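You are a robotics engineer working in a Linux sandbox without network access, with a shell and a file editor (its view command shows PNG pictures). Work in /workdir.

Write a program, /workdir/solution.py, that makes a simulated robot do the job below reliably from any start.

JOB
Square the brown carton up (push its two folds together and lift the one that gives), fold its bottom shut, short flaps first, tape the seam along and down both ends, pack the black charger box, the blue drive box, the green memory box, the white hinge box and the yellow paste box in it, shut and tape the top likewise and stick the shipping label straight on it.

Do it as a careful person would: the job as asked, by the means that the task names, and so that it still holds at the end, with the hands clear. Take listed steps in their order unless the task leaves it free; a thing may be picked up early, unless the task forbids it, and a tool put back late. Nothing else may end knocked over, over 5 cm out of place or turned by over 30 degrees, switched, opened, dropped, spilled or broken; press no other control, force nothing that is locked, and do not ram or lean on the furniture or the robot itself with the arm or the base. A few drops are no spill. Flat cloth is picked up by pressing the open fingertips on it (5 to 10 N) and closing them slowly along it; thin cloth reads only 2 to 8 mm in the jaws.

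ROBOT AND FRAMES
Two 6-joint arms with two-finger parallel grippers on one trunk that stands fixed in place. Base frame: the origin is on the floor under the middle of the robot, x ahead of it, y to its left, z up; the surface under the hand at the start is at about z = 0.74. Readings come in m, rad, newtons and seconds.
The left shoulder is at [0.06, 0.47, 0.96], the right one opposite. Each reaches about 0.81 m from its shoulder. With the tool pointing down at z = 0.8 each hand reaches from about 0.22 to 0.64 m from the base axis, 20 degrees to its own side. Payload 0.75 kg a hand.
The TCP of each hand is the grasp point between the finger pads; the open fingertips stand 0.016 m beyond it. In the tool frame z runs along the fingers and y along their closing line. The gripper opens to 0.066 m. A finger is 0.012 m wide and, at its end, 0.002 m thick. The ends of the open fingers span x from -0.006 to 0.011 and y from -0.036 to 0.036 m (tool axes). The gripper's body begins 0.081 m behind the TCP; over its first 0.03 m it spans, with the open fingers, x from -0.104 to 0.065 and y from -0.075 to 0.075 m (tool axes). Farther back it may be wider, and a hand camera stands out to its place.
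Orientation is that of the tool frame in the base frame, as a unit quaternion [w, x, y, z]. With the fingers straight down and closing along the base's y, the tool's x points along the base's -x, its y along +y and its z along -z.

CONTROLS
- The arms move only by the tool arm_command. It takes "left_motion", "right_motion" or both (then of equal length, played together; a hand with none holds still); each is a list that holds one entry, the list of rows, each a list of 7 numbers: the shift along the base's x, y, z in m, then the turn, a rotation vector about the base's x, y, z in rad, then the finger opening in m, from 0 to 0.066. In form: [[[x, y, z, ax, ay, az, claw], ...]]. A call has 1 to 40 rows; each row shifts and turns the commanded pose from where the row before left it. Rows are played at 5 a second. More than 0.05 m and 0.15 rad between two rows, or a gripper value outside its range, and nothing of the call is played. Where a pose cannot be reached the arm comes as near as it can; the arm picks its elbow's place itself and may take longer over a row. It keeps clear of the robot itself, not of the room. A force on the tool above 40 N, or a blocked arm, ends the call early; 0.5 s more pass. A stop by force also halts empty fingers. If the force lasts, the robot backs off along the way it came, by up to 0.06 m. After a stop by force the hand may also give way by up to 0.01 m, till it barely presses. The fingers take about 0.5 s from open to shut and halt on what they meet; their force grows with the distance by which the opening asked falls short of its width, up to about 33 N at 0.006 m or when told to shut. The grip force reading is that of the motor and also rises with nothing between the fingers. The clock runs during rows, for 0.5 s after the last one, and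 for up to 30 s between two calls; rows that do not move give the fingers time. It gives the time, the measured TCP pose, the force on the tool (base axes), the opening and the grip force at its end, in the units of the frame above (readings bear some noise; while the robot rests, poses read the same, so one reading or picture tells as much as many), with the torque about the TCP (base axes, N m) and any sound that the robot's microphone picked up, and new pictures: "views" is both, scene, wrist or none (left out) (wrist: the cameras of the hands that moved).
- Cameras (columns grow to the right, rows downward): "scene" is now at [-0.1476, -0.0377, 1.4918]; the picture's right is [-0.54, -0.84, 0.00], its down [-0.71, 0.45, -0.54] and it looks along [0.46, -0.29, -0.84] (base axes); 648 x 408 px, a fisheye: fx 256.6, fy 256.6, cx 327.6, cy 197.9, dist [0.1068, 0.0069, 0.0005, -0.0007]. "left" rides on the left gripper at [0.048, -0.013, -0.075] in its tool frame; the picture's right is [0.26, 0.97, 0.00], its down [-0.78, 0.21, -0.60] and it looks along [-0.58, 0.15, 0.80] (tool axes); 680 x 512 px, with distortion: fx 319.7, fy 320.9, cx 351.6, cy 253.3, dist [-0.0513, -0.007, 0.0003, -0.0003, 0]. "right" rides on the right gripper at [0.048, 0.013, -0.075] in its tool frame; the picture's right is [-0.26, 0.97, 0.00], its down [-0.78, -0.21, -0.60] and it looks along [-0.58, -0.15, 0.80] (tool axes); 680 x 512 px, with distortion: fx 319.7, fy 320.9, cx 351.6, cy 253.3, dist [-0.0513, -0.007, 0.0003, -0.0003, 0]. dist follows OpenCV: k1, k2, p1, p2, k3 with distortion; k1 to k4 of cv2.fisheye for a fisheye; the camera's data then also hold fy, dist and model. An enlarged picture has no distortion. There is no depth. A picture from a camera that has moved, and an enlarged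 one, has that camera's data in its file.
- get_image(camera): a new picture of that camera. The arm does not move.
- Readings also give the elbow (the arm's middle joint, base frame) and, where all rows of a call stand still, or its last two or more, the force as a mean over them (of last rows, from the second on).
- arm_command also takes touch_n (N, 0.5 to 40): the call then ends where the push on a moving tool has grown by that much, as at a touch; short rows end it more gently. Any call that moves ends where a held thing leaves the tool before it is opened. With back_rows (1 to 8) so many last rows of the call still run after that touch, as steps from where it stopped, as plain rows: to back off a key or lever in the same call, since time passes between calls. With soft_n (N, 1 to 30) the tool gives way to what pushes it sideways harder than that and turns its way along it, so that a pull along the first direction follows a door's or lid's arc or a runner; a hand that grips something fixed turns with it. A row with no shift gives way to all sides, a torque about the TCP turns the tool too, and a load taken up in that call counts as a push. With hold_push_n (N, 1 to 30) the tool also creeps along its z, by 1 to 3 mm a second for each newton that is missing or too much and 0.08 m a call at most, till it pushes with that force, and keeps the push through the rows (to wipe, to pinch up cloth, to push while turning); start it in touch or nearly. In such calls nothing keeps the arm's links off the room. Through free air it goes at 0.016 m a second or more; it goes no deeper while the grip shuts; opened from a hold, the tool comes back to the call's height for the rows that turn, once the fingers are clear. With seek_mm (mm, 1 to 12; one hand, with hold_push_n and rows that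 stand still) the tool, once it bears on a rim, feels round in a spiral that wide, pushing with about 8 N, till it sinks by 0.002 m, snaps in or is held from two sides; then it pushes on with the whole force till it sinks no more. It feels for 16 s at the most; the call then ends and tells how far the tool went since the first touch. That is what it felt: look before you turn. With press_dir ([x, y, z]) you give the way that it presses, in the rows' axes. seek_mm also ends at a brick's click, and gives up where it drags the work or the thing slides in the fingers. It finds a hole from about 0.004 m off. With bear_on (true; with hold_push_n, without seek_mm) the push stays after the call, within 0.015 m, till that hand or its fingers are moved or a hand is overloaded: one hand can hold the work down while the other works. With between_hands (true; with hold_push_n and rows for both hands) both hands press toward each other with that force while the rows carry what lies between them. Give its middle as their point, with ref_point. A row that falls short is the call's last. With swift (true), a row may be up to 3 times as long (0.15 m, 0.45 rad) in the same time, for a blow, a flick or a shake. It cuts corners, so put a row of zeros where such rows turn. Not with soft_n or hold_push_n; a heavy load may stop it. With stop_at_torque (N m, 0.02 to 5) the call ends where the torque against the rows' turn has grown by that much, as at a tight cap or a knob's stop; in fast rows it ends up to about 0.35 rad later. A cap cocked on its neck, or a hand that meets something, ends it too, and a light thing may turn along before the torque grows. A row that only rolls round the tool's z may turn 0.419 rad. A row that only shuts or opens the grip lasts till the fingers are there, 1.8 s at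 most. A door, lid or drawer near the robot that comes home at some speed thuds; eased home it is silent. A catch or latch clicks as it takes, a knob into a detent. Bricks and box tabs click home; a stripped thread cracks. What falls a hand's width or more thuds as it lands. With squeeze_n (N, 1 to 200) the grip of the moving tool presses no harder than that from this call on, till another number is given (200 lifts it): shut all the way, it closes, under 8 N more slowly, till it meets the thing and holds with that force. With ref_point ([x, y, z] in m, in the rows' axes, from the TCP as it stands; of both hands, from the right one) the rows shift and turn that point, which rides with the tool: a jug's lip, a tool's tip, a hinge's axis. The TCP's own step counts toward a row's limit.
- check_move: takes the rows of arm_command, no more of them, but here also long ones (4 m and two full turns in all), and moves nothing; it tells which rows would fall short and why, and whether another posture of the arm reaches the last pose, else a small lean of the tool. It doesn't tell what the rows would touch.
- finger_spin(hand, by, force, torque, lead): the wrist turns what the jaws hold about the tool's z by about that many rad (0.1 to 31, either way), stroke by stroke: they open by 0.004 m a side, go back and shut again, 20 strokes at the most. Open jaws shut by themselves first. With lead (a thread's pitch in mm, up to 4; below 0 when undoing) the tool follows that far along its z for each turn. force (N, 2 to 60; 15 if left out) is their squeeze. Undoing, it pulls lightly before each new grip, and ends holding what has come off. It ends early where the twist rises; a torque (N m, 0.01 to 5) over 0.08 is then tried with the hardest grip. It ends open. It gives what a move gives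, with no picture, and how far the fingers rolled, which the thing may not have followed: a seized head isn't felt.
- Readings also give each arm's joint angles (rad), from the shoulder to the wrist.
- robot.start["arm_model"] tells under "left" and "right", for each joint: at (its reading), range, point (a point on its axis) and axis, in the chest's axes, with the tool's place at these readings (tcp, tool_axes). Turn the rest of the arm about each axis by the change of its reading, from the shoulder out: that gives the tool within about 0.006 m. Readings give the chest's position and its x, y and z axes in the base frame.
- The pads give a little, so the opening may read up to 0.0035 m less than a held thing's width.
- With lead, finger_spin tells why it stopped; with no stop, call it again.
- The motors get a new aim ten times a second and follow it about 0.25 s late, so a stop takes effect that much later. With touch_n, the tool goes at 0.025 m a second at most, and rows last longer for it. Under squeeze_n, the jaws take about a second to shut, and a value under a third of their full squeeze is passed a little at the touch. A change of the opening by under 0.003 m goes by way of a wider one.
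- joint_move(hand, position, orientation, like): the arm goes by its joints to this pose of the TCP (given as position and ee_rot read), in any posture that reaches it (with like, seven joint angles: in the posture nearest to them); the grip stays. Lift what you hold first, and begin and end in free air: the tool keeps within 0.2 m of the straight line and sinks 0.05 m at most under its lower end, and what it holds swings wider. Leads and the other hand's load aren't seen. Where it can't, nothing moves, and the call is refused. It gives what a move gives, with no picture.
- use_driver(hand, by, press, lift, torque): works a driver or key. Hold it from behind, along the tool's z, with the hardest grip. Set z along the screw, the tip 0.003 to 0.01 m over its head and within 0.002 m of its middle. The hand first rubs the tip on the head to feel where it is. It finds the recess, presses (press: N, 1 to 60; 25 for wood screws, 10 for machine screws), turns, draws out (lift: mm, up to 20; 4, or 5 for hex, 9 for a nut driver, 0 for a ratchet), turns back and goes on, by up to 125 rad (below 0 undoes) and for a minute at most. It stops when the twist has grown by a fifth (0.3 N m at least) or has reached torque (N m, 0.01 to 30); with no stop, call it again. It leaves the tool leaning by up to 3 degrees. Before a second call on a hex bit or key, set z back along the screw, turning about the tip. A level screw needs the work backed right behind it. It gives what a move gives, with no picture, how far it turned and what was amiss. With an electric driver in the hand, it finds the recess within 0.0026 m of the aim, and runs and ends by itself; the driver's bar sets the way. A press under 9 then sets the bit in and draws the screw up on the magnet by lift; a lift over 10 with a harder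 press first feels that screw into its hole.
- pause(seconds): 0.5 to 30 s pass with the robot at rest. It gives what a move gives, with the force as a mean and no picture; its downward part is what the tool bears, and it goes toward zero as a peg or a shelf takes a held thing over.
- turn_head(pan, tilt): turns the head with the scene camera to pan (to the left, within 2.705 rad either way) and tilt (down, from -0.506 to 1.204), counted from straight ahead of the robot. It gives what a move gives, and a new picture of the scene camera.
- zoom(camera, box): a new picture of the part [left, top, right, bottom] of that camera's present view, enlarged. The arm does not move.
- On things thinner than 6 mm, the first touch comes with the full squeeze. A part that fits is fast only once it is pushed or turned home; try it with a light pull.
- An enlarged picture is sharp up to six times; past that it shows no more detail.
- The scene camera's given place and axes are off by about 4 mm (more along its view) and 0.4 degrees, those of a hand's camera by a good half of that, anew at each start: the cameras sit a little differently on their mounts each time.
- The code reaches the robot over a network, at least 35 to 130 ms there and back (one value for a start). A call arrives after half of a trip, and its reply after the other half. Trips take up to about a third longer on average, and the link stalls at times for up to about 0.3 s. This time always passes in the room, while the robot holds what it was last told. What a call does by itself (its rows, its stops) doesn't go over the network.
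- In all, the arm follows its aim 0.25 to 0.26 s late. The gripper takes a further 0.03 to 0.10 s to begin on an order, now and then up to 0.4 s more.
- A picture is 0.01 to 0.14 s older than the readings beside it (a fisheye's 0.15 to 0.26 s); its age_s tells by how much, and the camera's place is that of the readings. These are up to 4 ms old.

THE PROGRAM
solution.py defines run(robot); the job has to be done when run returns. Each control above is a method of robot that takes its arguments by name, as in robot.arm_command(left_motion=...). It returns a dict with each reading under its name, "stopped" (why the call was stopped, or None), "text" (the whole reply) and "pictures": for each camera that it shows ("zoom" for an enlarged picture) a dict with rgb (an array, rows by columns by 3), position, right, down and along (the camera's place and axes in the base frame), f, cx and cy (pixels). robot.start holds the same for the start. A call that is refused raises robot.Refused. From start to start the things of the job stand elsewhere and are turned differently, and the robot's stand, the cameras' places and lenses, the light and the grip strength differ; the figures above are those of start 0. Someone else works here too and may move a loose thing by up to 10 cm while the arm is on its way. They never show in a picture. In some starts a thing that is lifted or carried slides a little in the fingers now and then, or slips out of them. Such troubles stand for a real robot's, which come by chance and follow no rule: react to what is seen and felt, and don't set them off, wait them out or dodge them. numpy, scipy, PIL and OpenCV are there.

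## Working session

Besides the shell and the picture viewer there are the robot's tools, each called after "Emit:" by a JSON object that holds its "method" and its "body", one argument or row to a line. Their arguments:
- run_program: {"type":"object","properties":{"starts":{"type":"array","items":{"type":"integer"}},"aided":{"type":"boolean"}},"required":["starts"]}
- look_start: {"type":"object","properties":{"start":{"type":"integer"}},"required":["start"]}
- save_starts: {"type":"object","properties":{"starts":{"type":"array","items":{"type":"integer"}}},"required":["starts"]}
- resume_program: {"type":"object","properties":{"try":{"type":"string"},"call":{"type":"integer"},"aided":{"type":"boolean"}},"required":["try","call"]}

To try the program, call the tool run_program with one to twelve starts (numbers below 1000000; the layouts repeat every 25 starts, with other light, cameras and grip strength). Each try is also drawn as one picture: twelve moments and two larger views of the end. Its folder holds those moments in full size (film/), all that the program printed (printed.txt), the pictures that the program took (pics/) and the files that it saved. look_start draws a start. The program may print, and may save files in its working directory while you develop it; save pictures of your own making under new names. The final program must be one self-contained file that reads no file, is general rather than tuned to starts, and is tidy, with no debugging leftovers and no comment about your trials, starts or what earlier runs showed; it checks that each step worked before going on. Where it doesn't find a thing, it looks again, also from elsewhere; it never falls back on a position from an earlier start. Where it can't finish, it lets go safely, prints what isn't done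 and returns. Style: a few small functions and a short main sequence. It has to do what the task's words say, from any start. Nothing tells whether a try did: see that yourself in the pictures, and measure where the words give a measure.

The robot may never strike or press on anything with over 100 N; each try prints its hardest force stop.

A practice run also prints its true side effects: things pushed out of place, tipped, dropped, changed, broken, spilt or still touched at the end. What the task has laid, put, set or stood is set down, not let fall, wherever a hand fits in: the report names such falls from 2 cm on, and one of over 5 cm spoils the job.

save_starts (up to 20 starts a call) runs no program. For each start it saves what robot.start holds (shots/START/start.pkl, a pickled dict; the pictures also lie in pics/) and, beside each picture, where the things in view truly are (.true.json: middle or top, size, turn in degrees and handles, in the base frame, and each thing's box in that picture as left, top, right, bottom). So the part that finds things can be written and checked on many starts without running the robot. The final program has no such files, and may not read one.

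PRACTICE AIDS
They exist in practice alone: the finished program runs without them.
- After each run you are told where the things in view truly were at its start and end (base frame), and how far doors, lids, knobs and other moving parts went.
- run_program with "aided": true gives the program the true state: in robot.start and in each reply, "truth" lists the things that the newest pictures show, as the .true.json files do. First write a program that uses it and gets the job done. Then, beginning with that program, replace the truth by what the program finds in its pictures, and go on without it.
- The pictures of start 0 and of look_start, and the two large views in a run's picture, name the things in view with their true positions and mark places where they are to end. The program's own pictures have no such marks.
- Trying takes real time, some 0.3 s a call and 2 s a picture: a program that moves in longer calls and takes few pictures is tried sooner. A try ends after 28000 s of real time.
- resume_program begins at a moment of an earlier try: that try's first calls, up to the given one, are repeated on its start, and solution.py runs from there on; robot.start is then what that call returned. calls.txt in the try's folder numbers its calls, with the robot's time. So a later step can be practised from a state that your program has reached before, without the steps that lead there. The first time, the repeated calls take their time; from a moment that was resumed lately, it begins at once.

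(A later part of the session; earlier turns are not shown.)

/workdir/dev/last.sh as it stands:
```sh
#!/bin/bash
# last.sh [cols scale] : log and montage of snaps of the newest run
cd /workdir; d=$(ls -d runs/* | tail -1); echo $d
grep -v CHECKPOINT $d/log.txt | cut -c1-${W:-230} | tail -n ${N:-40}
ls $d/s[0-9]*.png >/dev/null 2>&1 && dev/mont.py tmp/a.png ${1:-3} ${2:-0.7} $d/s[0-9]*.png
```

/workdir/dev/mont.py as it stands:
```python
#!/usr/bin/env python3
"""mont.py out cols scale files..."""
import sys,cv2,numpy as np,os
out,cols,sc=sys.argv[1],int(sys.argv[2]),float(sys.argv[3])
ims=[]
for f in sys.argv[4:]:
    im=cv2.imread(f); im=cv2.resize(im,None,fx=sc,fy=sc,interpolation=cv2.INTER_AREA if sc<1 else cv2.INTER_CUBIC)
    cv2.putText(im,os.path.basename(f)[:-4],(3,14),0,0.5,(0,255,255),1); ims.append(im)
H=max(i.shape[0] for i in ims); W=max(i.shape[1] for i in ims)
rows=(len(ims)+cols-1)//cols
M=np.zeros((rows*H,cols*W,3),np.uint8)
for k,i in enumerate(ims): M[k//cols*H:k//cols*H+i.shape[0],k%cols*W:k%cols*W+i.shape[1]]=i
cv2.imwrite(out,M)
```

Emit:
{"method": "resume_program", "body": {
  "try": "007_start19",
  "call": 43,
  "aided": true
}}

```text
start 19: the program ran to its end; ended at 98 s after 18 calls; force stops 0; side effects: none; picture: runs/012_start19/film.png
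truly, at the start (base frame, m): brown carton middle [0.46, -0.025, 0.742], turned -90.0 degrees; black charger box middle [0.313, 0.214, 0.758], turned -87.0 degrees; brown carton inside top [0.415, -0.025, 0.833], turned -90.0 degrees; blue drive box middle [0.425, 0.274, 0.751], turned 50.0 degrees; green memory box middle [0.642, 0.118, 0.749], turned -72.0 degrees; white hinge box middle [0.668, -0.095, 0.754], turned 164.0 degrees; yellow paste box middle [0.648, -0.287, 0.751], turned -82.0 degrees; shipping label middle [0.558, 0.25, 0.815], turned -90.0 degrees; brown carton back bottom flap middle [0.364, -0.205, 0.752], turned to 0.0 degrees (shut 90.0, open 0.0); label feeder middle [0.581, 0.25, 0.777], turned -90.0 degrees; brown carton back wall middle [0.46, -0.205, 0.752], turned to 178.0 degrees (shut 90.0, open 0.0); brown carton front bottom flap middle [0.364, -0.025, 0.742], turned to 0.0 degrees (shut 90.0, open 0.0); brown carton left bottom flap middle [0.368, 0.005, 0.749], turned to 0.0 degrees (shut 90.0, open 0.0); lithium cell middle [0.396, 0.393, 0.755], turned 90.0 degrees; lithium cell middle [0.434, 0.393, 0.755], turned -90.0 degrees; brown carton left wall middle [0.46, 0.005, 0.749], turned to 2.0 degrees (shut 90.0, open 0.0)
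truly, at the end (base frame, m): brown carton middle [0.485, -0.029, 0.742], turned -92.0 degrees; black charger box middle [0.313, 0.214, 0.758], turned -87.0 degrees; brown carton inside top [0.441, -0.027, 0.834], turned -92.0 degrees; blue drive box middle [0.425, 0.274, 0.751], turned 50.0 degrees; green memory box middle [0.642, 0.118, 0.749], turned -72.0 degrees; white hinge box middle [0.672, -0.095, 0.754], turned 166.0 degrees; yellow paste box middle [0.648, -0.287, 0.751], turned -82.0 degrees; shipping label middle [0.558, 0.25, 0.815], turned -90.0 degrees; brown carton front bottom flap middle [0.389, -0.025, 0.742], turned to -0.0 degrees (shut 90.0, open 0.0); brown carton left bottom flap middle [0.394, 0.005, 0.75], turned to -1.0 degrees (shut 90.0, open 0.0); brown carton back bottom flap middle [0.383, -0.205, 0.752], turned to 0.0 degrees (shut 90.0, open 0.0); brown carton back wall middle [0.479, -0.208, 0.752], turned to 178.0 degrees (shut 90.0, open 0.0); brown carton right bottom flap middle [0.386, -0.235, 0.745], turned to 0.1 degrees (shut 90.0, open 0.0); brown carton left wall middle [0.486, 0.001, 0.749], turned to 2.0 degrees (shut 90.0, open 0.0); brown carton back top flap middle [0.575, -0.212, 0.752], turned to -0.0 degrees (shut 90.0, open 0.0); red tape gun middle [0.456, -0.465, 0.769], turned 10.0 degrees
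truly, parts that move: brown carton back bottom flap turns from 90 (shut) to 0 (open) degrees: 0 at the start, 0 to 0 on the way, 0 at the end; brown carton back wall turns from 90 (shut) to 0 (open) degrees: 178 at the start, 178 to 178 on the way, 178 at the end; brown carton front bottom flap turns from 90 (shut) to 0 (open) degrees: 0 at the start, 0 to 0 on the way, -0 at the end; brown carton left bottom flap turns from 90 (shut) to 0 (open) degrees: 0 at the start, -1 to 0.2 on the way, -1 at the end; brown carton left wall turns from 90 (shut) to 0 (open) degrees: 2 at the start, 2 to 2 on the way, 2 at the end; brown carton back top flap turns from 90 (shut) to 0 (open) degrees: 0 at the start, 0 to 0 on the way, -0 at the end; brown carton front top flap turns from 90 (shut) to 0 (open) degrees: 0 at the start, 0 to 0 on the way, 0 at the end; brown carton right bottom flap turns from 90 (shut) to 0 (open) degrees: -0 at the start, -0 to 0.1 on the way, 0.1 at the end
ck in 51
```

```bash
cd /workdir; dev/last.sh 3 0.7
```

```text
runs/012_start19
[43] (array([ 1.399,  0.863,  1.109, -0.857,  1.174,  0.179]), np.float64(2.7906299712070216e-06))
[43] (array([ 0.016,  0.405,  1.876,  0.75 ,  1.   , -0.448]), np.float64(5.966590726728042e-06))
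[44] t77  L p[ 0.294 -0.059  0.766] e[0 6 0] r1.7 F[-1  5  1] w0.0 q[ 1.4  1.   1.1 -0.8  1.   0.3] R p[ 0.46  -0.35   0.778] e[ 0 -1 10] r1.5 F[-7 -1 14] w0.2 q[-0.   0.6  1.9  1.   0.8 -0.6] 
[45] t79  L p[ 0.294 -0.059  0.748] e[ 0  6 11] r1.6 F[0 0 1] w0.0 q[ 1.4  1.   1.1 -0.8  1.   0.3] {'touch_n': 3} stopped in row 7 (left hand): touch
[46] t80  R p[ 0.46  -0.35   0.779] e[ 0 -1 41] r1.5 F[0 0 3] w0.2 q[-0.   0.6  1.9  1.   0.8 -0.6] {'touch_n': 3} stopped in row 3 (right hand): touch
[47] t81  L p[ 0.297 -0.063  0.756] e[3 8 3] r1.5 F[-1  6  2] w0.0 q[ 1.4  1.   1.1 -0.8  1.1  0.3] 
[48] t82  L p[ 0.293 -0.066  0.754] e[2 7 4] r1.3 F[-1  6  2] w0.0 q[ 1.4  1.   1.1 -0.8  1.1  0.4] 
[49] t84  L p[ 0.293 -0.067  0.754] e[2 5 4] r1.3 F[ 0 -1  1] w0.0 q[ 1.4  1.   1.1 -0.8  1.1  0.4] 
[50] t86  L p[ 0.314 -0.067  0.753] e[-4  4  4] r1.7 F[-3  6  2] w0.0 q[ 1.3  1.1  1.1 -0.8  1.   0.3] 
[51] snap in ([0.469, -0.027, 0.742], -91.0, 0, [0.24, 0.101, 0.004]) {'fbf': 0, 'lbf': 0, 'bw': 178, 'bbf': 0, 'rbf': 0, 'lw': 2, 'btf': 0}
[52] t88  L p[ 0.318 -0.068  0.757] e[-1  4  8] r1.1 F[-2  8  7] w24.4 q[ 1.3  1.1  1.  -0.9  1.   0.3] 
[53] snap spread ([0.485, -0.029, 0.742], -92.0, 0, [0.24, 0.101, 0.004]) {'fbf': 0, 'lbf': -1, 'bw': 178, 'rbf': 0, 'bbf': 0, 'btf': 0, 'lw': 2}
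[54] t89  L p[ 0.317 -0.069  0.755] e[-1  3  6] r1.2 F[-1  2  1] w0.0 q[ 1.3  1.1  1.  -0.9  1.   0.3] 
[55] snap shut ([0.485, -0.029, 0.742], -92.0, 0, [0.24, 0.101, 0.004]) {'fbf': 0, 'lbf': -1, 'bw': 178, 'rbf': 0, 'bbf': 0, 'btf': 0, 'lw': 2}
[56] t91  L p[ 0.317 -0.068  0.748] e[-1  4 10] r1.1 F[-4  8  9] w0.0 q[ 1.3  1.1  1.  -0.9  1.   0.3] 
[57] t93  R p[ 0.46  -0.329  0.779] e[ 0 -4 11] r1.5 F[0 0 0] w0.2 q[ 0.   0.6  1.9  1.   0.8 -0.6] 
[58] t95  R p[ 0.457 -0.322  0.818] e[-3 -4  3] r1.2 F[ 0 -1 -3] w0.2 q[ 0.1  0.5  1.9  0.9  0.9 -0.4] 
[59] snap a15 ([0.485, -0.029, 0.742], -92.0, 0, [0.24, 0.101, 0.004]) {'fbf': 0, 'lbf': -1, 'bw': 178, 'rbf': 0, 'bbf': 0, 'btf': 0, 'lw': 2}
[60] t98  R p[ 0.459 -0.287  0.885] e[-1 -4  1] r1.2 F[ 0  0 -2] w0.2 q[ 0.1  0.3  1.8  0.8  1.  -0.2] 
[61] snap a40 ([0.485, -0.029, 0.742], -92.0, 0, [0.24, 0.101, 0.004]) {'fbf': 0, 'lbf': -1, 'bbf': 0, 'bw': 178, 'rbf': 0, 'lw': 2, 'btf': 0}
```

View /workdir/tmp/a.png

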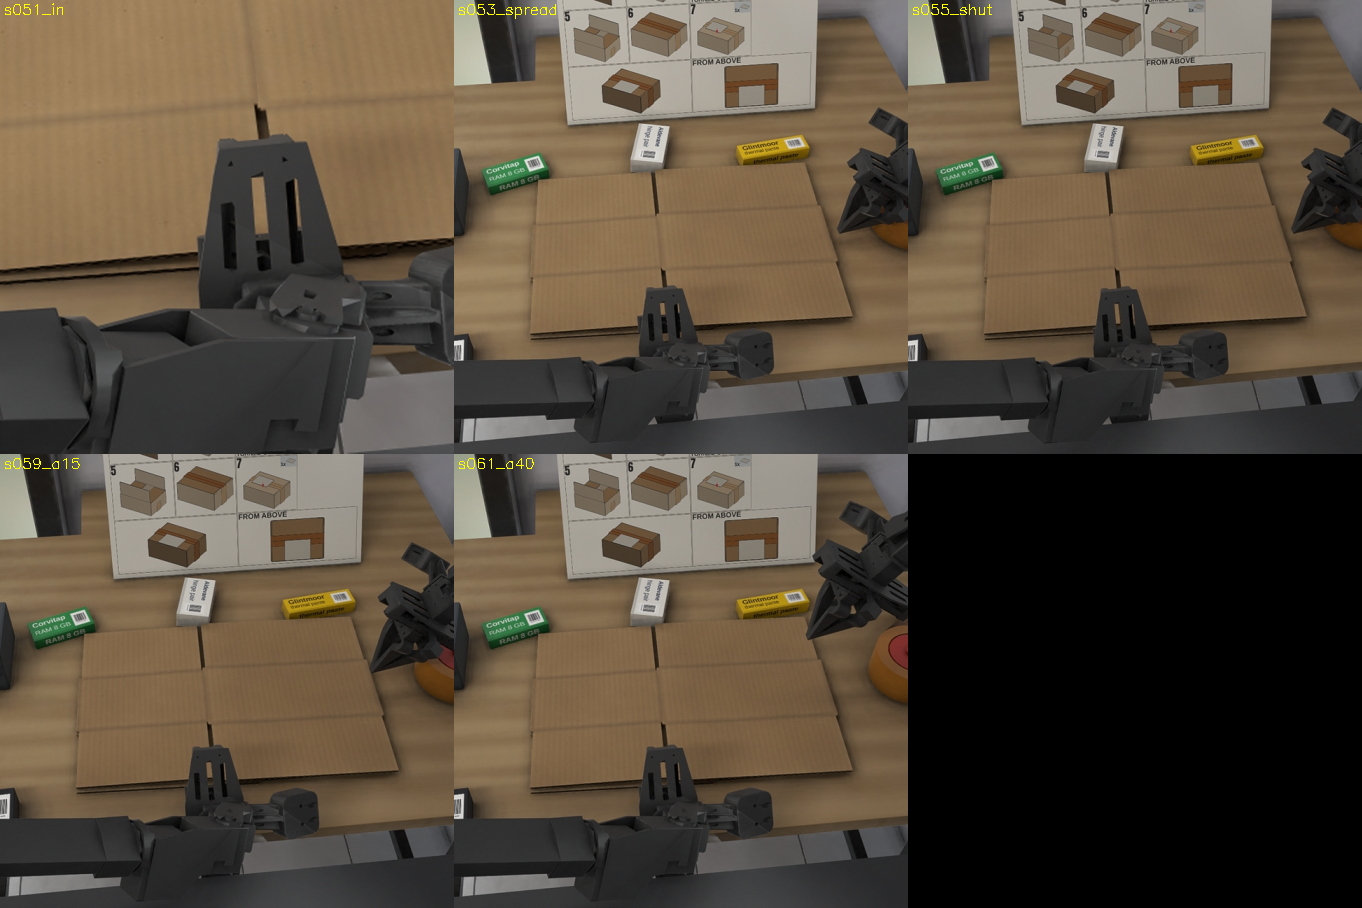

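```bash
cd /workdir; ls; ls runs | tail -20; wc -l src/* dev/*
```

```text
dev
pics
runs
shots
solution.py
src
start0
tmp
003_start0
004_start0
005_start18
005_start43
006_start0
006_start18
007_start19
008_start19
009_start19
010_start19
011_start19
012_start19
    142 src/10_geometry.py
    184 src/20_robot.py
    121 src/30_calibrate.py
      0 dev/__pycache__
      9 dev/build.py
     23 dev/calib_start.py
    447 dev/core.py
     23 dev/dv.py
     31 dev/e.py
     47 dev/exp1.py
     44 dev/fiterr.py
     69 dev/harness.py
     30 dev/kin.py
      5 dev/last.sh
     46 dev/lib0.py
     13 dev/mont.py
     39 dev/pickposes.py
     83 dev/sfm.py
   1356 totalwc: dev/__pycache__: Is a directory
```

```bash
cd /workdir; cat src/10_geometry.py src/20_robot.py
```

```text
import itertools
import re

import cv2
import numpy as np
from scipy import ndimage, optimize, sparse
from scipy.spatial.transform import Rotation

cv2.setNumThreads(1)

DEG = np.pi / 180
X, Y, Z = np.eye(3)
TABLE = 0.74
OPEN = 0.066
TIP = 0.016
HANDS = ("left", "right")


class Failed(Exception):
    """A step could not be done."""


# ---------------------------------------------------------------- geometry

def unit(v):
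    v = np.asarray(v, float)
    return v / np.linalg.norm(v, axis=-1, keepdims=True)


def turn(vector):
    """Rotation matrix of a rotation vector."""
    return cv2.Rodrigues(np.asarray(vector, float))[0]


def turn_vector(matrix):
    return Rotation.from_matrix(matrix).as_rotvec()


def pose(position=(0, 0, 0), rotation=np.eye(3)):
    result = np.eye(4)
    result[:3, :3], result[:3, 3] = rotation, position
    return result


def inverse(frame):
    return pose(-frame[:3, :3].T @ frame[:3, 3], frame[:3, :3].T)


def place(frame, points):
    """Points given in a frame, in that frame's parent."""
    return np.asarray(points, float) @ frame[:3, :3].T + frame[:3, 3]


def shifted(frame, shift):
    return pose(frame[:3, 3] + shift, frame[:3, :3])


def turned(frame, vector, about):
    rotation = turn(vector)
    return pose(about + rotation @ (frame[:3, 3] - about), rotation @ frame[:3, :3])


def gap(a, b):
    """Shift and turn that lead from pose a to pose b."""
    return np.r_[b[:3, 3] - a[:3, 3], turn_vector(b[:3, :3] @ a[:3, :3].T)]


def nudged(frame, step):
    return pose(frame[:3, 3] + step[:3], turn(step[3:]) @ frame[:3, :3])


def aim(along, closing):
    """Tool axes with the fingers along one direction, closing as nearly as can be along another."""
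    z = unit(along)
    x = unit(np.cross(closing, z))
    return np.c_[x, np.cross(z, x), z]


def heading(angle):
    return np.array([np.cos(angle), np.sin(angle), 0.0])


def bearing(v):
    return np.arctan2(v[1], v[0])


def wrap(angle, period=2 * np.pi):
    return (angle + period / 2) % period - period / 2


class View:
    """A picture with its lens and its camera's pose."""

    def __init__(self, picture):
        self.rgb = np.ascontiguousarray(picture["rgb"])
        self.model = picture.get("model")
        self.dist = np.array(picture["dist"], float) if self.model else np.zeros(5)
        self.focal = np.array([picture["f"], picture.get("fy", picture["f"])], float)
        self.centre = np.array([picture["cx"], picture["cy"]], float)
        axes = Rotation.from_matrix(np.c_[picture["right"], picture["down"], picture["along"]])
        self.told = pose(picture["position"], axes.as_matrix())
        self.pose = self.told

    @property
    def eye(self):
        return self.pose[:3, 3]

    def pixels(self, points):
        local = place(inverse(self.pose), points)
        flat = local[..., :2] / np.maximum(local[..., 2:], 1e-3)
        r2, k = (flat ** 2).sum(-1, keepdims=True) + 1e-12, self.dist
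        if self.model == "fisheye":
            a = np.arctan(np.sqrt(r2))
            flat = flat * a * (1 + k[0] * a ** 2 + k[1] * a ** 4 + k[2] * a ** 6 + k[3] * a ** 8) / np.sqrt(r2)
        else:
            r2 = np.minimum(r2, 3.0)
            flat = flat * (1 + k[0] * r2 + k[1] * r2 ** 2)
        return flat * self.focal + self.centre

    def slopes(self, pixels):
        """Undistorted picture coordinates at unit depth."""
        flat = ((np.asarray(pixels, float) - self.centre) / self.focal).reshape(-1, 1, 2)
        undo = cv2.fisheye.undistortPoints if self.model == "fisheye" else cv2.undistortPoints
        return undo(flat, np.eye(3), self.dist).reshape(np.shape(pixels))

    def rays(self, pixels):
        flat = self.slopes(pixels)
        return unit(np.concatenate([flat, np.ones_like(flat[..., :1])], -1) @ self.pose[:3, :3].T)

    def at_height(self, pixels, height):
        rays = self.rays(pixels)
        return self.eye + rays * (height - self.eye[2]) / rays[..., 2:]

    def shows(self, points, margin=2):
        pixels = self.pixels(points)
        inside = (pixels > margin) & (pixels < np.array(self.rgb.shape[1::-1]) - 1 - margin)
        return inside.all(-1) & (place(inverse(self.pose), points)[..., 2] > 0.02)

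    def sample(self, points, image=None):
        """The picture's values at a two-dimensional array of points."""
        pixels = self.pixels(points).astype(np.float32)
        return cv2.remap(self.rgb if image is None else image, pixels, None, cv2.INTER_LINEAR)


# ---------------------------------------------------------------- arms and cameras

JOINTS = [0, 1, 3, 4, 5, 6]
LINK_MASSES = (0.8, 0.6, 0.9)
# Spread of an arm's errors: joint offsets, sag of shoulder and elbow, then the camera's seat.
ARM_ERRORS = np.r_[np.array([1.5, 1.5, 1.5, 3, 3, 3, 0.2, 0.2, 1.0]) * DEG, [0.0025] * 3, [0.25 * DEG] * 3]
HEAD_ERRORS = np.r_[0.003, 0.003, 0.005, [0.35 * DEG] * 3]


class Arm:
    """One arm's kinematics, its calibration and what it was last told."""

    def __init__(self, name, start):
        model, chest = start["arm_model"][name], np.array(start["chest position"])
        self.name = name
        self.side = 1 if name == "left" else -1
        self.home = np.array(model["at"])[JOINTS]
        self.limits = np.array(model["range"])[JOINTS]
        self.points = np.array(model["point"])[JOINTS] + chest
        self.axes = unit(np.array(model["axis"])[JOINTS])
        self.shoulder = self.points[1]
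        self.tool = pose(model["tcp"] + chest, Rotation.from_matrix(np.transpose(model["tool_axes"])).as_matrix())
        self.errors = np.zeros(len(ARM_ERRORS))
        self.read(start)
        self.command, self.opening = self.reading, OPEN
        self.goal = self.pose

    def read(self, reply):
        w, x, y, z = reply[self.name + "_ee_rot"]
        self.reading = pose(reply[self.name + "_position"], Rotation.from_quat([x, y, z, w]).as_matrix())
        self.joints = np.array(reply[self.name + "_joint angles"])[JOINTS]
        self.width = reply[self.name + "_width"]
        self.force = np.array(reply[self.name + "_force"])

    def chain(self, joints):
        """Tool pose, and each joint's point and axis, at these angles."""
        frame, points, axes = np.eye(4), [], []
        for point, axis, angle in zip(self.points, self.axes, joints - self.home):
            points.append(place(frame, point))
            axes.append(frame[:3, :3] @ axis)
            rotation = turn(axis * angle)
            frame = frame @ pose(point - rotation @ point, rotation)
        return frame @ self.tool, np.array(points), np.array(axes)

    def solve(self, target, joints):
        """Joint angles for a tool pose, found from the given ones, and how far they miss it."""
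        for _ in range(40):
            tool, points, axes = self.chain(joints)
            miss = gap(tool, target) * [1, 1, 1, 0.2, 0.2, 0.2]
            if np.linalg.norm(miss) < 1e-4:
                break
            slope = np.vstack([np.cross(axes, tool[:3, 3] - points).T, 0.2 * axes.T])
            step = np.linalg.solve(slope.T @ slope + 1e-4 * np.eye(6), slope.T @ miss)
            joints = np.clip(joints + step / max(1, np.abs(step).max() / 0.4), *self.limits.T)
        return joints, np.linalg.norm(miss)

    def twist(self, joints, errors):
        """How far each joint truly stands from its reading."""
        tool, points, axes = self.chain(joints)
        centres = [points[1:3].mean(0), points[[2, 4]].mean(0), place(tool, -0.1 * Z)]
        weight = [sum(-9.81 * m * axes[j] @ np.cross(c - points[j], Z)
                      for m, c in zip(LINK_MASSES[j - 1:], centres[j - 1:])) for j in (1, 2)]
        return errors[:6] + [0, errors[6] * (weight[0] - 6) + errors[8] * joints[1], errors[7] * (weight[1] - 3), 0, 0, 0]

    def true_pose(self, reading, joints, errors):
        return self.chain(joints + self.twist(joints, errors))[0] @ inverse(self.chain(joints)[0]) @ reading

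    @property
    def pose(self):
        return self.true_pose(self.reading, self.joints, self.errors)

    def camera_pose(self, view, reading, joints, errors):
        seat = pose(errors[9:12], turn(errors[12:]))
        return self.true_pose(reading, joints, errors) @ inverse(reading) @ view.told @ seat

    def command_for(self, target, joints):
        """The pose to command so that the tool truly comes to the target, and the joint readings there."""
        twist = self.twist(joints, self.errors)
        actual, _ = self.solve(target, joints + twist)
        joints = actual - twist
        return self.chain(joints)[0] @ inverse(self.chain(actual)[0]) @ target, joints


class Rig:
    """The robot, moved and read in true coordinates."""

    def __init__(self, robot):
        self.robot = robot
        self.left, self.right = (Arm(name, robot.start) for name in HANDS)
        self.arms = (self.left, self.right)
        self.head_errors = np.zeros(6)
        self.reply = robot.start

    def call(self, control, **arguments):
        self.reply = getattr(self.robot, control)(**arguments)
        if "left_position" in self.reply:
            for arm in self.arms:
                arm.read(self.reply)
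        return self.reply

    def move(self, paths, speed=0.2, spin=0.6, rest=1, **options):
        """Play {arm: [pose or (pose, opening), ...]} together; tell why it stopped early, if it did."""
        tracks = {arm: [(arm.goal, arm.opening)] for arm in paths}
        for stage in zip(*paths.values()):
            ends = {arm: end if isinstance(end, tuple) else (end, tracks[arm][-1][1]) for arm, end in zip(paths, stage)}
            gaps = {arm: gap(tracks[arm][-1][0], ends[arm][0]) for arm in paths}
            count = max(max(np.linalg.norm(g[:3]) / speed, np.linalg.norm(g[3:]) / spin) for g in gaps.values())
            count = max(1, int(np.ceil(5 * count - 0.05)))
            for arm, track in tracks.items():
                begin, opening = track[-1]
                track += [(nudged(begin, gaps[arm] * s), opening + (ends[arm][1] - opening) * s)
                          for s in np.arange(1, count + 1) / count]
        tracks = {arm: track[1:] + track[-1:] * rest for arm, track in tracks.items()}
        total = len(next(iter(tracks.values())))
        for part in np.array_split(np.arange(total), -(-total // 40)):
            before = {arm: arm.command for arm in paths}
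            rows = {arm: self.rows(arm, track[part[0]:part[-1] + 1]) for arm, track in tracks.items()}
            motions = {arm.name + "_motion": [rows[arm].tolist()] for arm in paths}
            if self.call("arm_command", **motions, **options)["stopped"]:
                for arm in paths:
                    self.rewind(arm, before[arm], rows[arm])
                return self.reply["stopped"]
            if {"hold_push_n", "soft_n"} & set(options):
                self.accept(*paths)
        return None

    def rewind(self, arm, command, rows):
        """After an early stop the commanded pose lies on the rows' line, as far along as the tool got."""
        row = re.search(r"row (\d+)", self.reply["stopped"])
        rows = rows[:int(row.group(1))] if row else rows
        passed = [command]
        for step in np.repeat(rows[:, :6] / 8, 8, axis=0):
            passed.append(nudged(passed[-1], step))
        arm.command = min(passed, key=lambda p: np.linalg.norm(gap(p, arm.reading) * [1, 1, 1, 0.05, 0.05, 0.05]))
        arm.goal, arm.opening = arm.true_pose(arm.command, arm.joints, arm.errors), rows[-1, 6]

    @staticmethod
    def rows(arm, track):
        rows, joints = [], arm.joints
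        for goal, opening in track:
            command, joints = arm.command_for(goal, joints)
            step = gap(arm.command, command)
            step /= max(1, np.linalg.norm(step[:3]) / 0.049, np.linalg.norm(step[3:]) / 0.148)
            arm.command, arm.goal, arm.opening = nudged(arm.command, step), goal, opening
            rows.append(np.r_[step, np.clip(opening, 0, OPEN)])
        return np.array(rows)

    @staticmethod
    def accept(*arms):
        """Take the pose that has been reached as the commanded one."""
        for arm in arms:
            arm.command, arm.goal = arm.reading, arm.pose

    def grip(self, arm, opening, **options):
        return self.move({arm: [(arm.goal, opening)]}, rest=2, **options)

    def look(self, arm):
        """A picture of a hand's camera, at its true pose."""
        view = View(self.call("get_image", camera=arm.name)["pictures"][arm.name])
        view.arm, view.reading, view.joints = arm, arm.reading, arm.joints
        view.pose = arm.camera_pose(view, arm.reading, arm.joints, arm.errors)
        return view

    def turn_head(self, pan, tilt):
        self.overview = View(self.call("turn_head", pan=pan, tilt=tilt)["pictures"]["scene"])
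        return self.overview

    def survey(self, points):
        """An enlarged picture of the head's camera that holds these points, at its true pose."""
        pixels = self.overview.pixels(points).reshape(-1, 2)
        middle, half = (pixels.max(0) + pixels.min(0)) / 2, np.ptp(pixels, axis=0).max() / 2
        size = np.array(self.overview.rgb.shape[1::-1])
        box = np.r_[np.maximum(middle - half, 0), np.minimum(middle + half, size)]
        view = View(self.call("zoom", camera="scene", box=[int(v) for v in box])["pictures"]["zoom"])
        view.arm = None
        view.pose = view.told @ pose(self.head_errors[:3], turn(self.head_errors[3:]))
        return view


def block(centre, half):
    """Corners of a box."""
    return np.array(list(itertools.product((-1, 1), repeat=3))) * half + centre
```

```bash
cd /workdir; cat src/30_calibrate.py dev/harness.py dev/e.py dev/build.py dev/last.sh dev/dv.py
```

```text
# ---------------------------------------------------------------- calibration

PARKED = np.array([-0.1, -0.35, 1.75, 0.0, 1.55, -0.1])
LOOKOUTS = np.array([[0.94, -0.2, 1.97, -0.29, 0.85, 0.66], [0.89, -0.19, 2.4, -1.22, 0.74, 0.26],
                     [1.12, 0.06, 1.59, -0.66, 1.46, -0.99], [0.84, 0.7, 0.89, -0.47, 1.7, 0.22],
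                     [0.9, 0.3, 1.4, 0.1, 1.0, 1.4], [0.53, -0.06, 2.3, 1.15, 0.55, -0.34],
                     [-0.25, -0.06, 2.25, 0.99, 1.17, -1.14], [-0.45, -0.54, 2.31, 0.84, 1.6, -0.82]])


def joint_path(arm, joints, steps=8):
    """Poses that lead the arm straight through its joint space to these angles."""
    return [arm.true_pose(arm.chain(q)[0], q, arm.errors) for q in np.linspace(arm.joints, joints, steps + 1)[1:]]


def park(rig, *arms):
    rig.move({arm: joint_path(arm, PARKED) for arm in arms}, speed=0.24, spin=0.7)


def find_tracks(views):
    """Marks seen in several pictures: rows of (mark, picture), their slopes, and the marks' rough places."""
    sift, found = cv2.SIFT_create(nfeatures=900, contrastThreshold=0.02), []
    for view in views:
        grey = cv2.cvtColor(view.rgb, cv2.COLOR_RGB2GRAY)
        keys, codes = sift.detectAndCompute(grey, None)
        pixels = np.array([key.pt for key in keys]) - 0.25
        found.append((view.slopes(pixels), view.rays(pixels), np.sqrt(codes / codes.sum(1, keepdims=True))))
    first = np.cumsum([0] + [len(f[0]) for f in found])
    links = []
    for i, j in itertools.combinations(range(len(views)), 2):
        if not (views[i].arm or views[j].arm):
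            continue
        distance = 2 - 2 * found[i][2] @ found[j][2].T
        nearest = np.partition(distance, 1, axis=1)
        a = np.flatnonzero(nearest[:, 0] < 0.55 * nearest[:, 1])
        b = distance[a].argmin(1)
        normal = unit(np.cross(found[i][1][a], views[j].eye - views[i].eye))
        likely = np.abs((normal * found[j][1][b]).sum(1)) < 0.2
        likely &= np.linalg.norm(found[i][0][a] - found[j][0][b], axis=1) > 0.01
        a, b = a[likely], b[likely]
        if len(a) >= 12:
            _, good = cv2.findEssentialMat(found[i][0][a], found[j][0][b], np.eye(3), cv2.RANSAC, 0.99, 0.003, 300)
            if good is not None and good.sum() >= 10:
                links += list(np.c_[a + first[i], b + first[j]][good.ravel() > 0])
    graph = sparse.coo_matrix((np.ones(len(links)), np.transpose(links)), shape=(first[-1],) * 2)
    groups = sparse.csgraph.connected_components(graph, directed=False)[1]
    owner = np.repeat(np.arange(len(views)), np.diff(first))
    slopes, rays = (np.vstack([f[k] for f in found]) for k in (0, 1))
    eyes = np.array([view.eye for view in views])
    rows, marks = [], []
    for group in np.flatnonzero(np.bincount(groups) >= 3):
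        keys = np.flatnonzero(groups == group)
        across = np.eye(3) - rays[keys, :, None] * rays[keys, None, :]
        mark = np.linalg.lstsq(across.sum(0), np.einsum("nij,nj->i", across, eyes[owner[keys]]), rcond=None)[0]
        if len(set(owner[keys])) == len(keys) and 0.15 < mark[0] < 1 and 0.65 < mark[2] < 1.1:
            rows += [(len(marks), owner[key], key) for key in keys]
            marks.append(mark)
    rows = np.array(rows)
    return rows[:, :2], slopes[rows[:, 2]], np.array(marks)


def camera_poses(rig, views, errors):
    left, right, head = np.split(errors, [len(ARM_ERRORS), 2 * len(ARM_ERRORS)])
    return np.array([v.arm.camera_pose(v, v.reading, v.joints, left if v.arm.side > 0 else right) if v.arm
                     else v.told @ pose(head[:3], turn(head[3:])) for v in views])


def adjust_bundle(rig, views):
    """The errors of both arms and the head that make all pictures agree, and the share of marks that fit."""
    rows, slopes, marks = find_tracks(views)
    mark, owner = rows.T
    spread = np.r_[ARM_ERRORS, ARM_ERRORS, HEAD_ERRORS]
    focal = np.array([min(view.focal[0], 600) for view in views])[owner, None]
    errors = np.zeros(len(spread))
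    for count, tolerance in enumerate(np.r_[np.geomspace(30, 0.6, 10), [0.6] * 4]):
        cameras = camera_poses(rig, views, errors * spread)
        if count % 5 == 0:
            pull = np.array([[gap(a, b) / 0.01 for a, b in zip(cameras, camera_poses(rig, views, (errors + step) * spread))]
                             for step in 0.01 * np.eye(len(spread))]).transpose(1, 2, 0)
        offset, axes = marks[mark] - cameras[owner, :3, 3], cameras[owner, :3, :3]
        local = np.einsum("nij,ni->nj", axes, offset)
        miss = (local[:, :2] / local[:, 2:] - slopes) * focal
        weight = 1 / np.sqrt(1 + (miss ** 2).sum(1, keepdims=True) / tolerance ** 2)
        lens = np.concatenate([np.tile(np.eye(2), (len(mark), 1, 1)), -(local[:, :2] / local[:, 2:])[:, :, None]], 2)
        by_mark = lens @ axes.transpose(0, 2, 1) * (weight * focal / local[:, 2:])[:, :, None]
        by_error = np.concatenate([-by_mark, np.cross(by_mark, offset[:, None])], 2) @ pull[owner]
        both = np.concatenate([by_mark, by_error, (miss * weight)[:, :, None]], 2)
        sums = np.zeros((len(marks), 3, both.shape[2]))
        np.add.at(sums, mark, by_mark.transpose(0, 2, 1) @ both)
        solved = np.linalg.solve(sums[:, :, :3] + 10 * np.eye(3), sums[:, :, 3:])
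        flat = both[:, :, 3:].reshape(2 * len(mark), -1)
        system = flat.T @ flat - np.einsum("nij,nik->jk", sums[:, :, 3:], solved)
        step = -np.linalg.solve(system[:-1, :-1] + np.eye(len(spread)), system[:-1, -1] + errors)
        errors += step
        marks -= solved[:, :, -1] + solved[:, :, :-1] @ step
    fits = np.linalg.norm(miss, axis=1) < 1.5
    note("bundle", len(marks), np.bincount(owner[fits], minlength=len(views)), np.median(np.linalg.norm(miss, axis=1)), errors,
         np.sqrt(np.diag(np.linalg.inv(system[:-1, :-1] + np.eye(len(spread))))))
    return errors * spread, fits.mean()


def calibrate(rig):
    """Learn how far the arms and the head truly stand from their readings."""
    rig.move({arm: [shifted(arm.goal, max(0, 1.0 - arm.goal[2, 3]) * Z)] for arm in rig.arms})
    views = []
    for left, right in zip(LOOKOUTS[::-1], LOOKOUTS):
        rig.move({rig.left: joint_path(rig.left, left), rig.right: joint_path(rig.right, right)},
                 speed=0.24, spin=0.7, rest=3)
        views += [rig.look(arm) for arm in rig.arms]
    park(rig, *rig.arms)
    rig.turn_head(-0.1, 0.85)
    views += [rig.survey(block([x, y, 0.8], [0.1, 0.15, 0.06])) for x, y in
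              ((0.7, -0.25), (0.7, 0.05), (0.65, 0.4), (0.45, 0.3), (0.48, 0.05))]
    keep("calibration", views)
    errors, share = adjust_bundle(rig, views)
    if share < 0.6:
        raise Failed("the cameras' pictures do not agree")
    rig.left.errors, rig.right.errors, rig.head_errors = np.split(errors, [len(ARM_ERRORS), 2 * len(ARM_ERRORS)])
    for arm in rig.arms:
        arm.goal = arm.true_pose(arm.command, arm.joints, arm.errors)
# ======== development harness ========
import pickle, os, sys, time, traceback
np.set_printoptions(precision=3, suppress=True, linewidth=200)
_LOG = None
_RIG = None
def note(*a):
    global _LOG
    if _LOG is None: _LOG = open('log.txt', 'a')
    print('[%s]' % (getattr(_RIG, 'calls', '-')), *[round(x, 4) if isinstance(x, float) else x for x in a], file=_LOG, flush=True)
def keep(name, what):
    pickle.dump(freeze(what), open('%03d_%s.pkl' % (getattr(_RIG, 'calls', 0), name), 'wb'))
def freeze(o):
    import io
    class P(pickle.Pickler):
        def reducer_override(self, x):
            if isinstance(x, type) and x.__module__ == Rig.__module__: return (eval, ('__import__("builtins")._CLS[%r]' % x.__name__,))
            return NotImplemented
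    b = io.BytesIO(); P(b).dump(o); return b.getvalue()
def thaw(path):
    import builtins
    builtins._CLS = globals()
    return pickle.loads(pickle.load(open(path, 'rb')))
_call = Rig.call
def _traced(self, control, **k):
    global _RIG
    _RIG = self
    r = _call(self, control, **k)
    self.calls = getattr(self, 'calls', 0) + 1
    if control in ('arm_command', 'pause', 'joint_move'):
        s = ''
        with open('raw.pkl','ab') as f: pickle.dump([(self.calls,a.name,a.command,a.reading,a.joints,a.force,r[a.name+'_wrist_torque'],r['stopped'],list(k)) for a in self.arms],f)
        for a in self.arms:
            if control != 'arm_command' or a.name + '_motion' in k:
                g = gap(a.goal, a.pose)
                s += ' %s p%s e%s r%.1f F%s w%.1f q%s' % (a.name[0].upper(), np.round(a.pose[:3, 3], 3), np.round(g[:3] * 1000).astype(int), np.linalg.norm(g[3:]) / DEG, np.round(a.force).astype(int), a.width * 1000, np.round(a.joints, 1))
        note('t%.0f' % r['t'], s, {x: y for x, y in k.items() if 'motion' not in x} or '', *[l.replace('the force on the tool changed by as much as was asked','touch').replace('; the commanded pose now lies on the row\'s line, as far along as the tool got','')[:200] for l in r['text'].split('\n') if not re.match(r'(t:|left_|right_|chest|head|left joints|right joints)',l)])
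    if r.get('truth'): self.truth = {**getattr(self, 'truth', {}), **{t['name']: t for t in r['truth']}}; self.fresh = {t['name']: t for t in r['truth']}
    return r
Rig.call = _traced
def checkpoint(rig, name=''):
    robot, reply = rig.robot, rig.reply
    rig.robot = rig.reply = None
    pickle.dump(freeze(rig), open('ck_%d.pkl' % rig.calls, 'wb'))
    rig.robot, rig.reply = robot, reply
    note('CHECKPOINT', name, rig.calls)
    if name: print('ck', name, rig.calls)
def restore(robot, run=None, call=None):
    """state of the earlier try whose readings match the resumed start"""
    global _RIG
    import glob
    rig = thaw('/workdir/runs/%s/ck_%d.pkl' % (run, call))
    rig.robot, rig.reply = robot, robot.start
    _RIG = rig
    return rig
def angles(rig):
    return {''.join(w[0] for w in k[13:].split()): int(t['now']) for k, t in getattr(rig, 'fresh', {}).items() if 'now' in t}
def snap(rig, name, points=None, arm=None):
    v = rig.look(arm) if arm else rig.survey(points)
    cv2.imwrite('s%03d_%s.png' % (rig.calls, name), v.rgb[:, :, ::-1])
    c = getattr(rig, 'fresh', {}).get('brown carton')
    note('snap', name, c and (c['centre'], c['yaw'], c['tilt'], c['size']), angles(rig))
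    keep(name, v)
    return v
def wzoom(rig, arm, name, point, half=60):
    v = rig.look(arm); u = v.pixels(np.array(point, float))
    z = View(rig.call('zoom', camera=arm.name, box=[int(max(0,u[0]-half)), int(max(0,u[1]-half)), int(min(680,u[0]+half)), int(min(512,u[1]+half))])['pictures']['zoom'])
    z.pose = v.pose @ inverse(v.told) @ z.told
    cv2.imwrite('s%03d_%s.png' % (rig.calls, name), z.rgb[:, :, ::-1]); keep(name, z)
def tip(p,ax): return pose(np.array(p)-TIP*ax[:,2],ax)
def run(robot):
    rig=restore(robot,'007_start19',43); L,R=rig.arms
    c=np.array([0.46,-0.025,TABLE]); ALL=block([0.45,-0.1,0.82],[0.14,0.24,0.08])
    aL=aim([1,0,-1],Z); aR=aim([0,0.7,-1],Z)
    l0=c+[-0.155,-0.04,0]; r0=c+[0,-0.315,0]
    TL,TR=tip(l0+0.1*Z,aL),tip(r0+0.1*Z,aR)
    for arm,T in((L,TL),(R,TR)):
        note(arm.solve(T,np.array([0.7,0.3,1.7,0,1.0,0.0])))
    rig.move({L:[(TL,0),tip(l0+0.015*Z,aL)],R:[(TR,0),tip(r0+0.015*Z,aR)]},rest=3)
    for arm,p,ax in((L,l0,aL),(R,r0,aR)):
        rig.move({arm:[tip(p-0.015*Z,ax)]},speed=0.02,touch_n=3)
    zl=L.pose[2,3]
    def settle(arm,T):
        for k in range(3):
            rig.move({arm:[nudged(arm.goal,gap(arm.pose,T))]},rest=2)
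    T=tip(l0,aL); T[2,3]=zl+0.0055
    settle(L,T)
    rig.move({L:[shifted(L.goal,0.027*X)]},speed=0.02,rest=2)
    snap(rig,'in',block(l0+[0.02,0,0.02],[0.04]*3))
    checkpoint(rig,'in')
    rig.grip(L,0.025)
    snap(rig,'spread',ALL)
    rig.grip(L,0.0)
    snap(rig,'shut',ALL)
    rig.move({L:[shifted(L.goal,-0.012*Z)]},speed=0.02)
    rig.move({R:[shifted(R.goal,0.025*Y)]},speed=0.02)
    T0=R.goal
    for a0,a1 in((0,15),(15,40)):
        rig.move({R:[shifted(T0,0.18*np.array([0,1-np.cos(a*DEG),np.sin(a*DEG)])) for a in np.linspace(a0,a1,6)[1:]]},speed=0.05)
        snap(rig,'a%d'%a1,ALL)
        checkpoint(rig)
#!/usr/bin/env python3
"""build.py [exp.py] : concatenates src (+ harness + experiment) into solution.py"""
import sys,glob
s=''.join(open(f).read() for f in sorted(glob.glob('/workdir/src/*.py')))
open('/workdir/dev/core.py','w').write(s)
if len(sys.argv)>1:
    s+='\n\n'+open('/workdir/dev/harness.py').read()+'\n\n'+open(sys.argv[1]).read()
compile(s,'solution.py','exec')
open('/workdir/solution.py','w').write(s)
#!/bin/bash
# last.sh [cols scale] : log and montage of snaps of the newest run
cd /workdir; d=$(ls -d runs/* | tail -1); echo $d
grep -v CHECKPOINT $d/log.txt | cut -c1-${W:-230} | tail -n ${N:-40}
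ls $d/s[0-9]*.png >/dev/null 2>&1 && dev/mont.py tmp/a.png ${1:-3} ${2:-0.7} $d/s[0-9]*.png
"""offline helpers: from dv import *"""
import sys,glob,json,pickle,builtins,os,types
_src=open('/workdir/dev/core.py').read()+open('/workdir/dev/harness.py').read()
exec(compile(_src,'core','exec'),globals())
def note(*a): print(*[round(x,4) if isinstance(x,float) else x for x in a])
def keep(*a): pass
def ld(pat):
    f=sorted(glob.glob('/workdir/runs/'+pat)); return thaw(f[-1])
def draw(v,pts,col=(255,0,255),im=None,closed=True):
    im=v.rgb.copy() if im is None else im
    cv2.polylines(im,[np.round(v.pixels(np.array(pts))*16).astype(np.int32)],closed,col,1,cv2.LINE_AA,4); return im
def save(name,im,sc=1): cv2.imwrite('/workdir/tmp/%s.png'%name,cv2.resize(im,None,fx=sc,fy=sc,interpolation=cv2.INTER_CUBIC if sc>=1 else cv2.INTER_AREA)[...,::-1] if im.ndim==3 else cv2.resize(im,None,fx=sc,fy=sc))
def tile(ims,cols):
    H=max(i.shape[0] for i in ims); W=max(i.shape[1] for i in ims); M=np.zeros((-(-len(ims)//cols)*H,cols*W,3),np.uint8)
    for k,i in enumerate(ims): M[k//cols*H:k//cols*H+i.shape[0],k%cols*W:k%cols*W+i.shape[1]]=i if i.ndim==3 else i[...,None]
    return M
def truth0(i):
    d={}
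    for c in ['scene','left','right']:
        for t in json.load(open(f'/workdir/shots/{i%25}/pics/000_{c}.true.json'))['things']: d[t['name']]=t
    return d
def topface(t):
    return place(pose(t['centre'],turn(Z*t['yaw']*DEG)),np.array([[1,1,1],[1,-1,1],[-1,-1,1],[-1,1,1]])*np.array(t['size'])/2)
```

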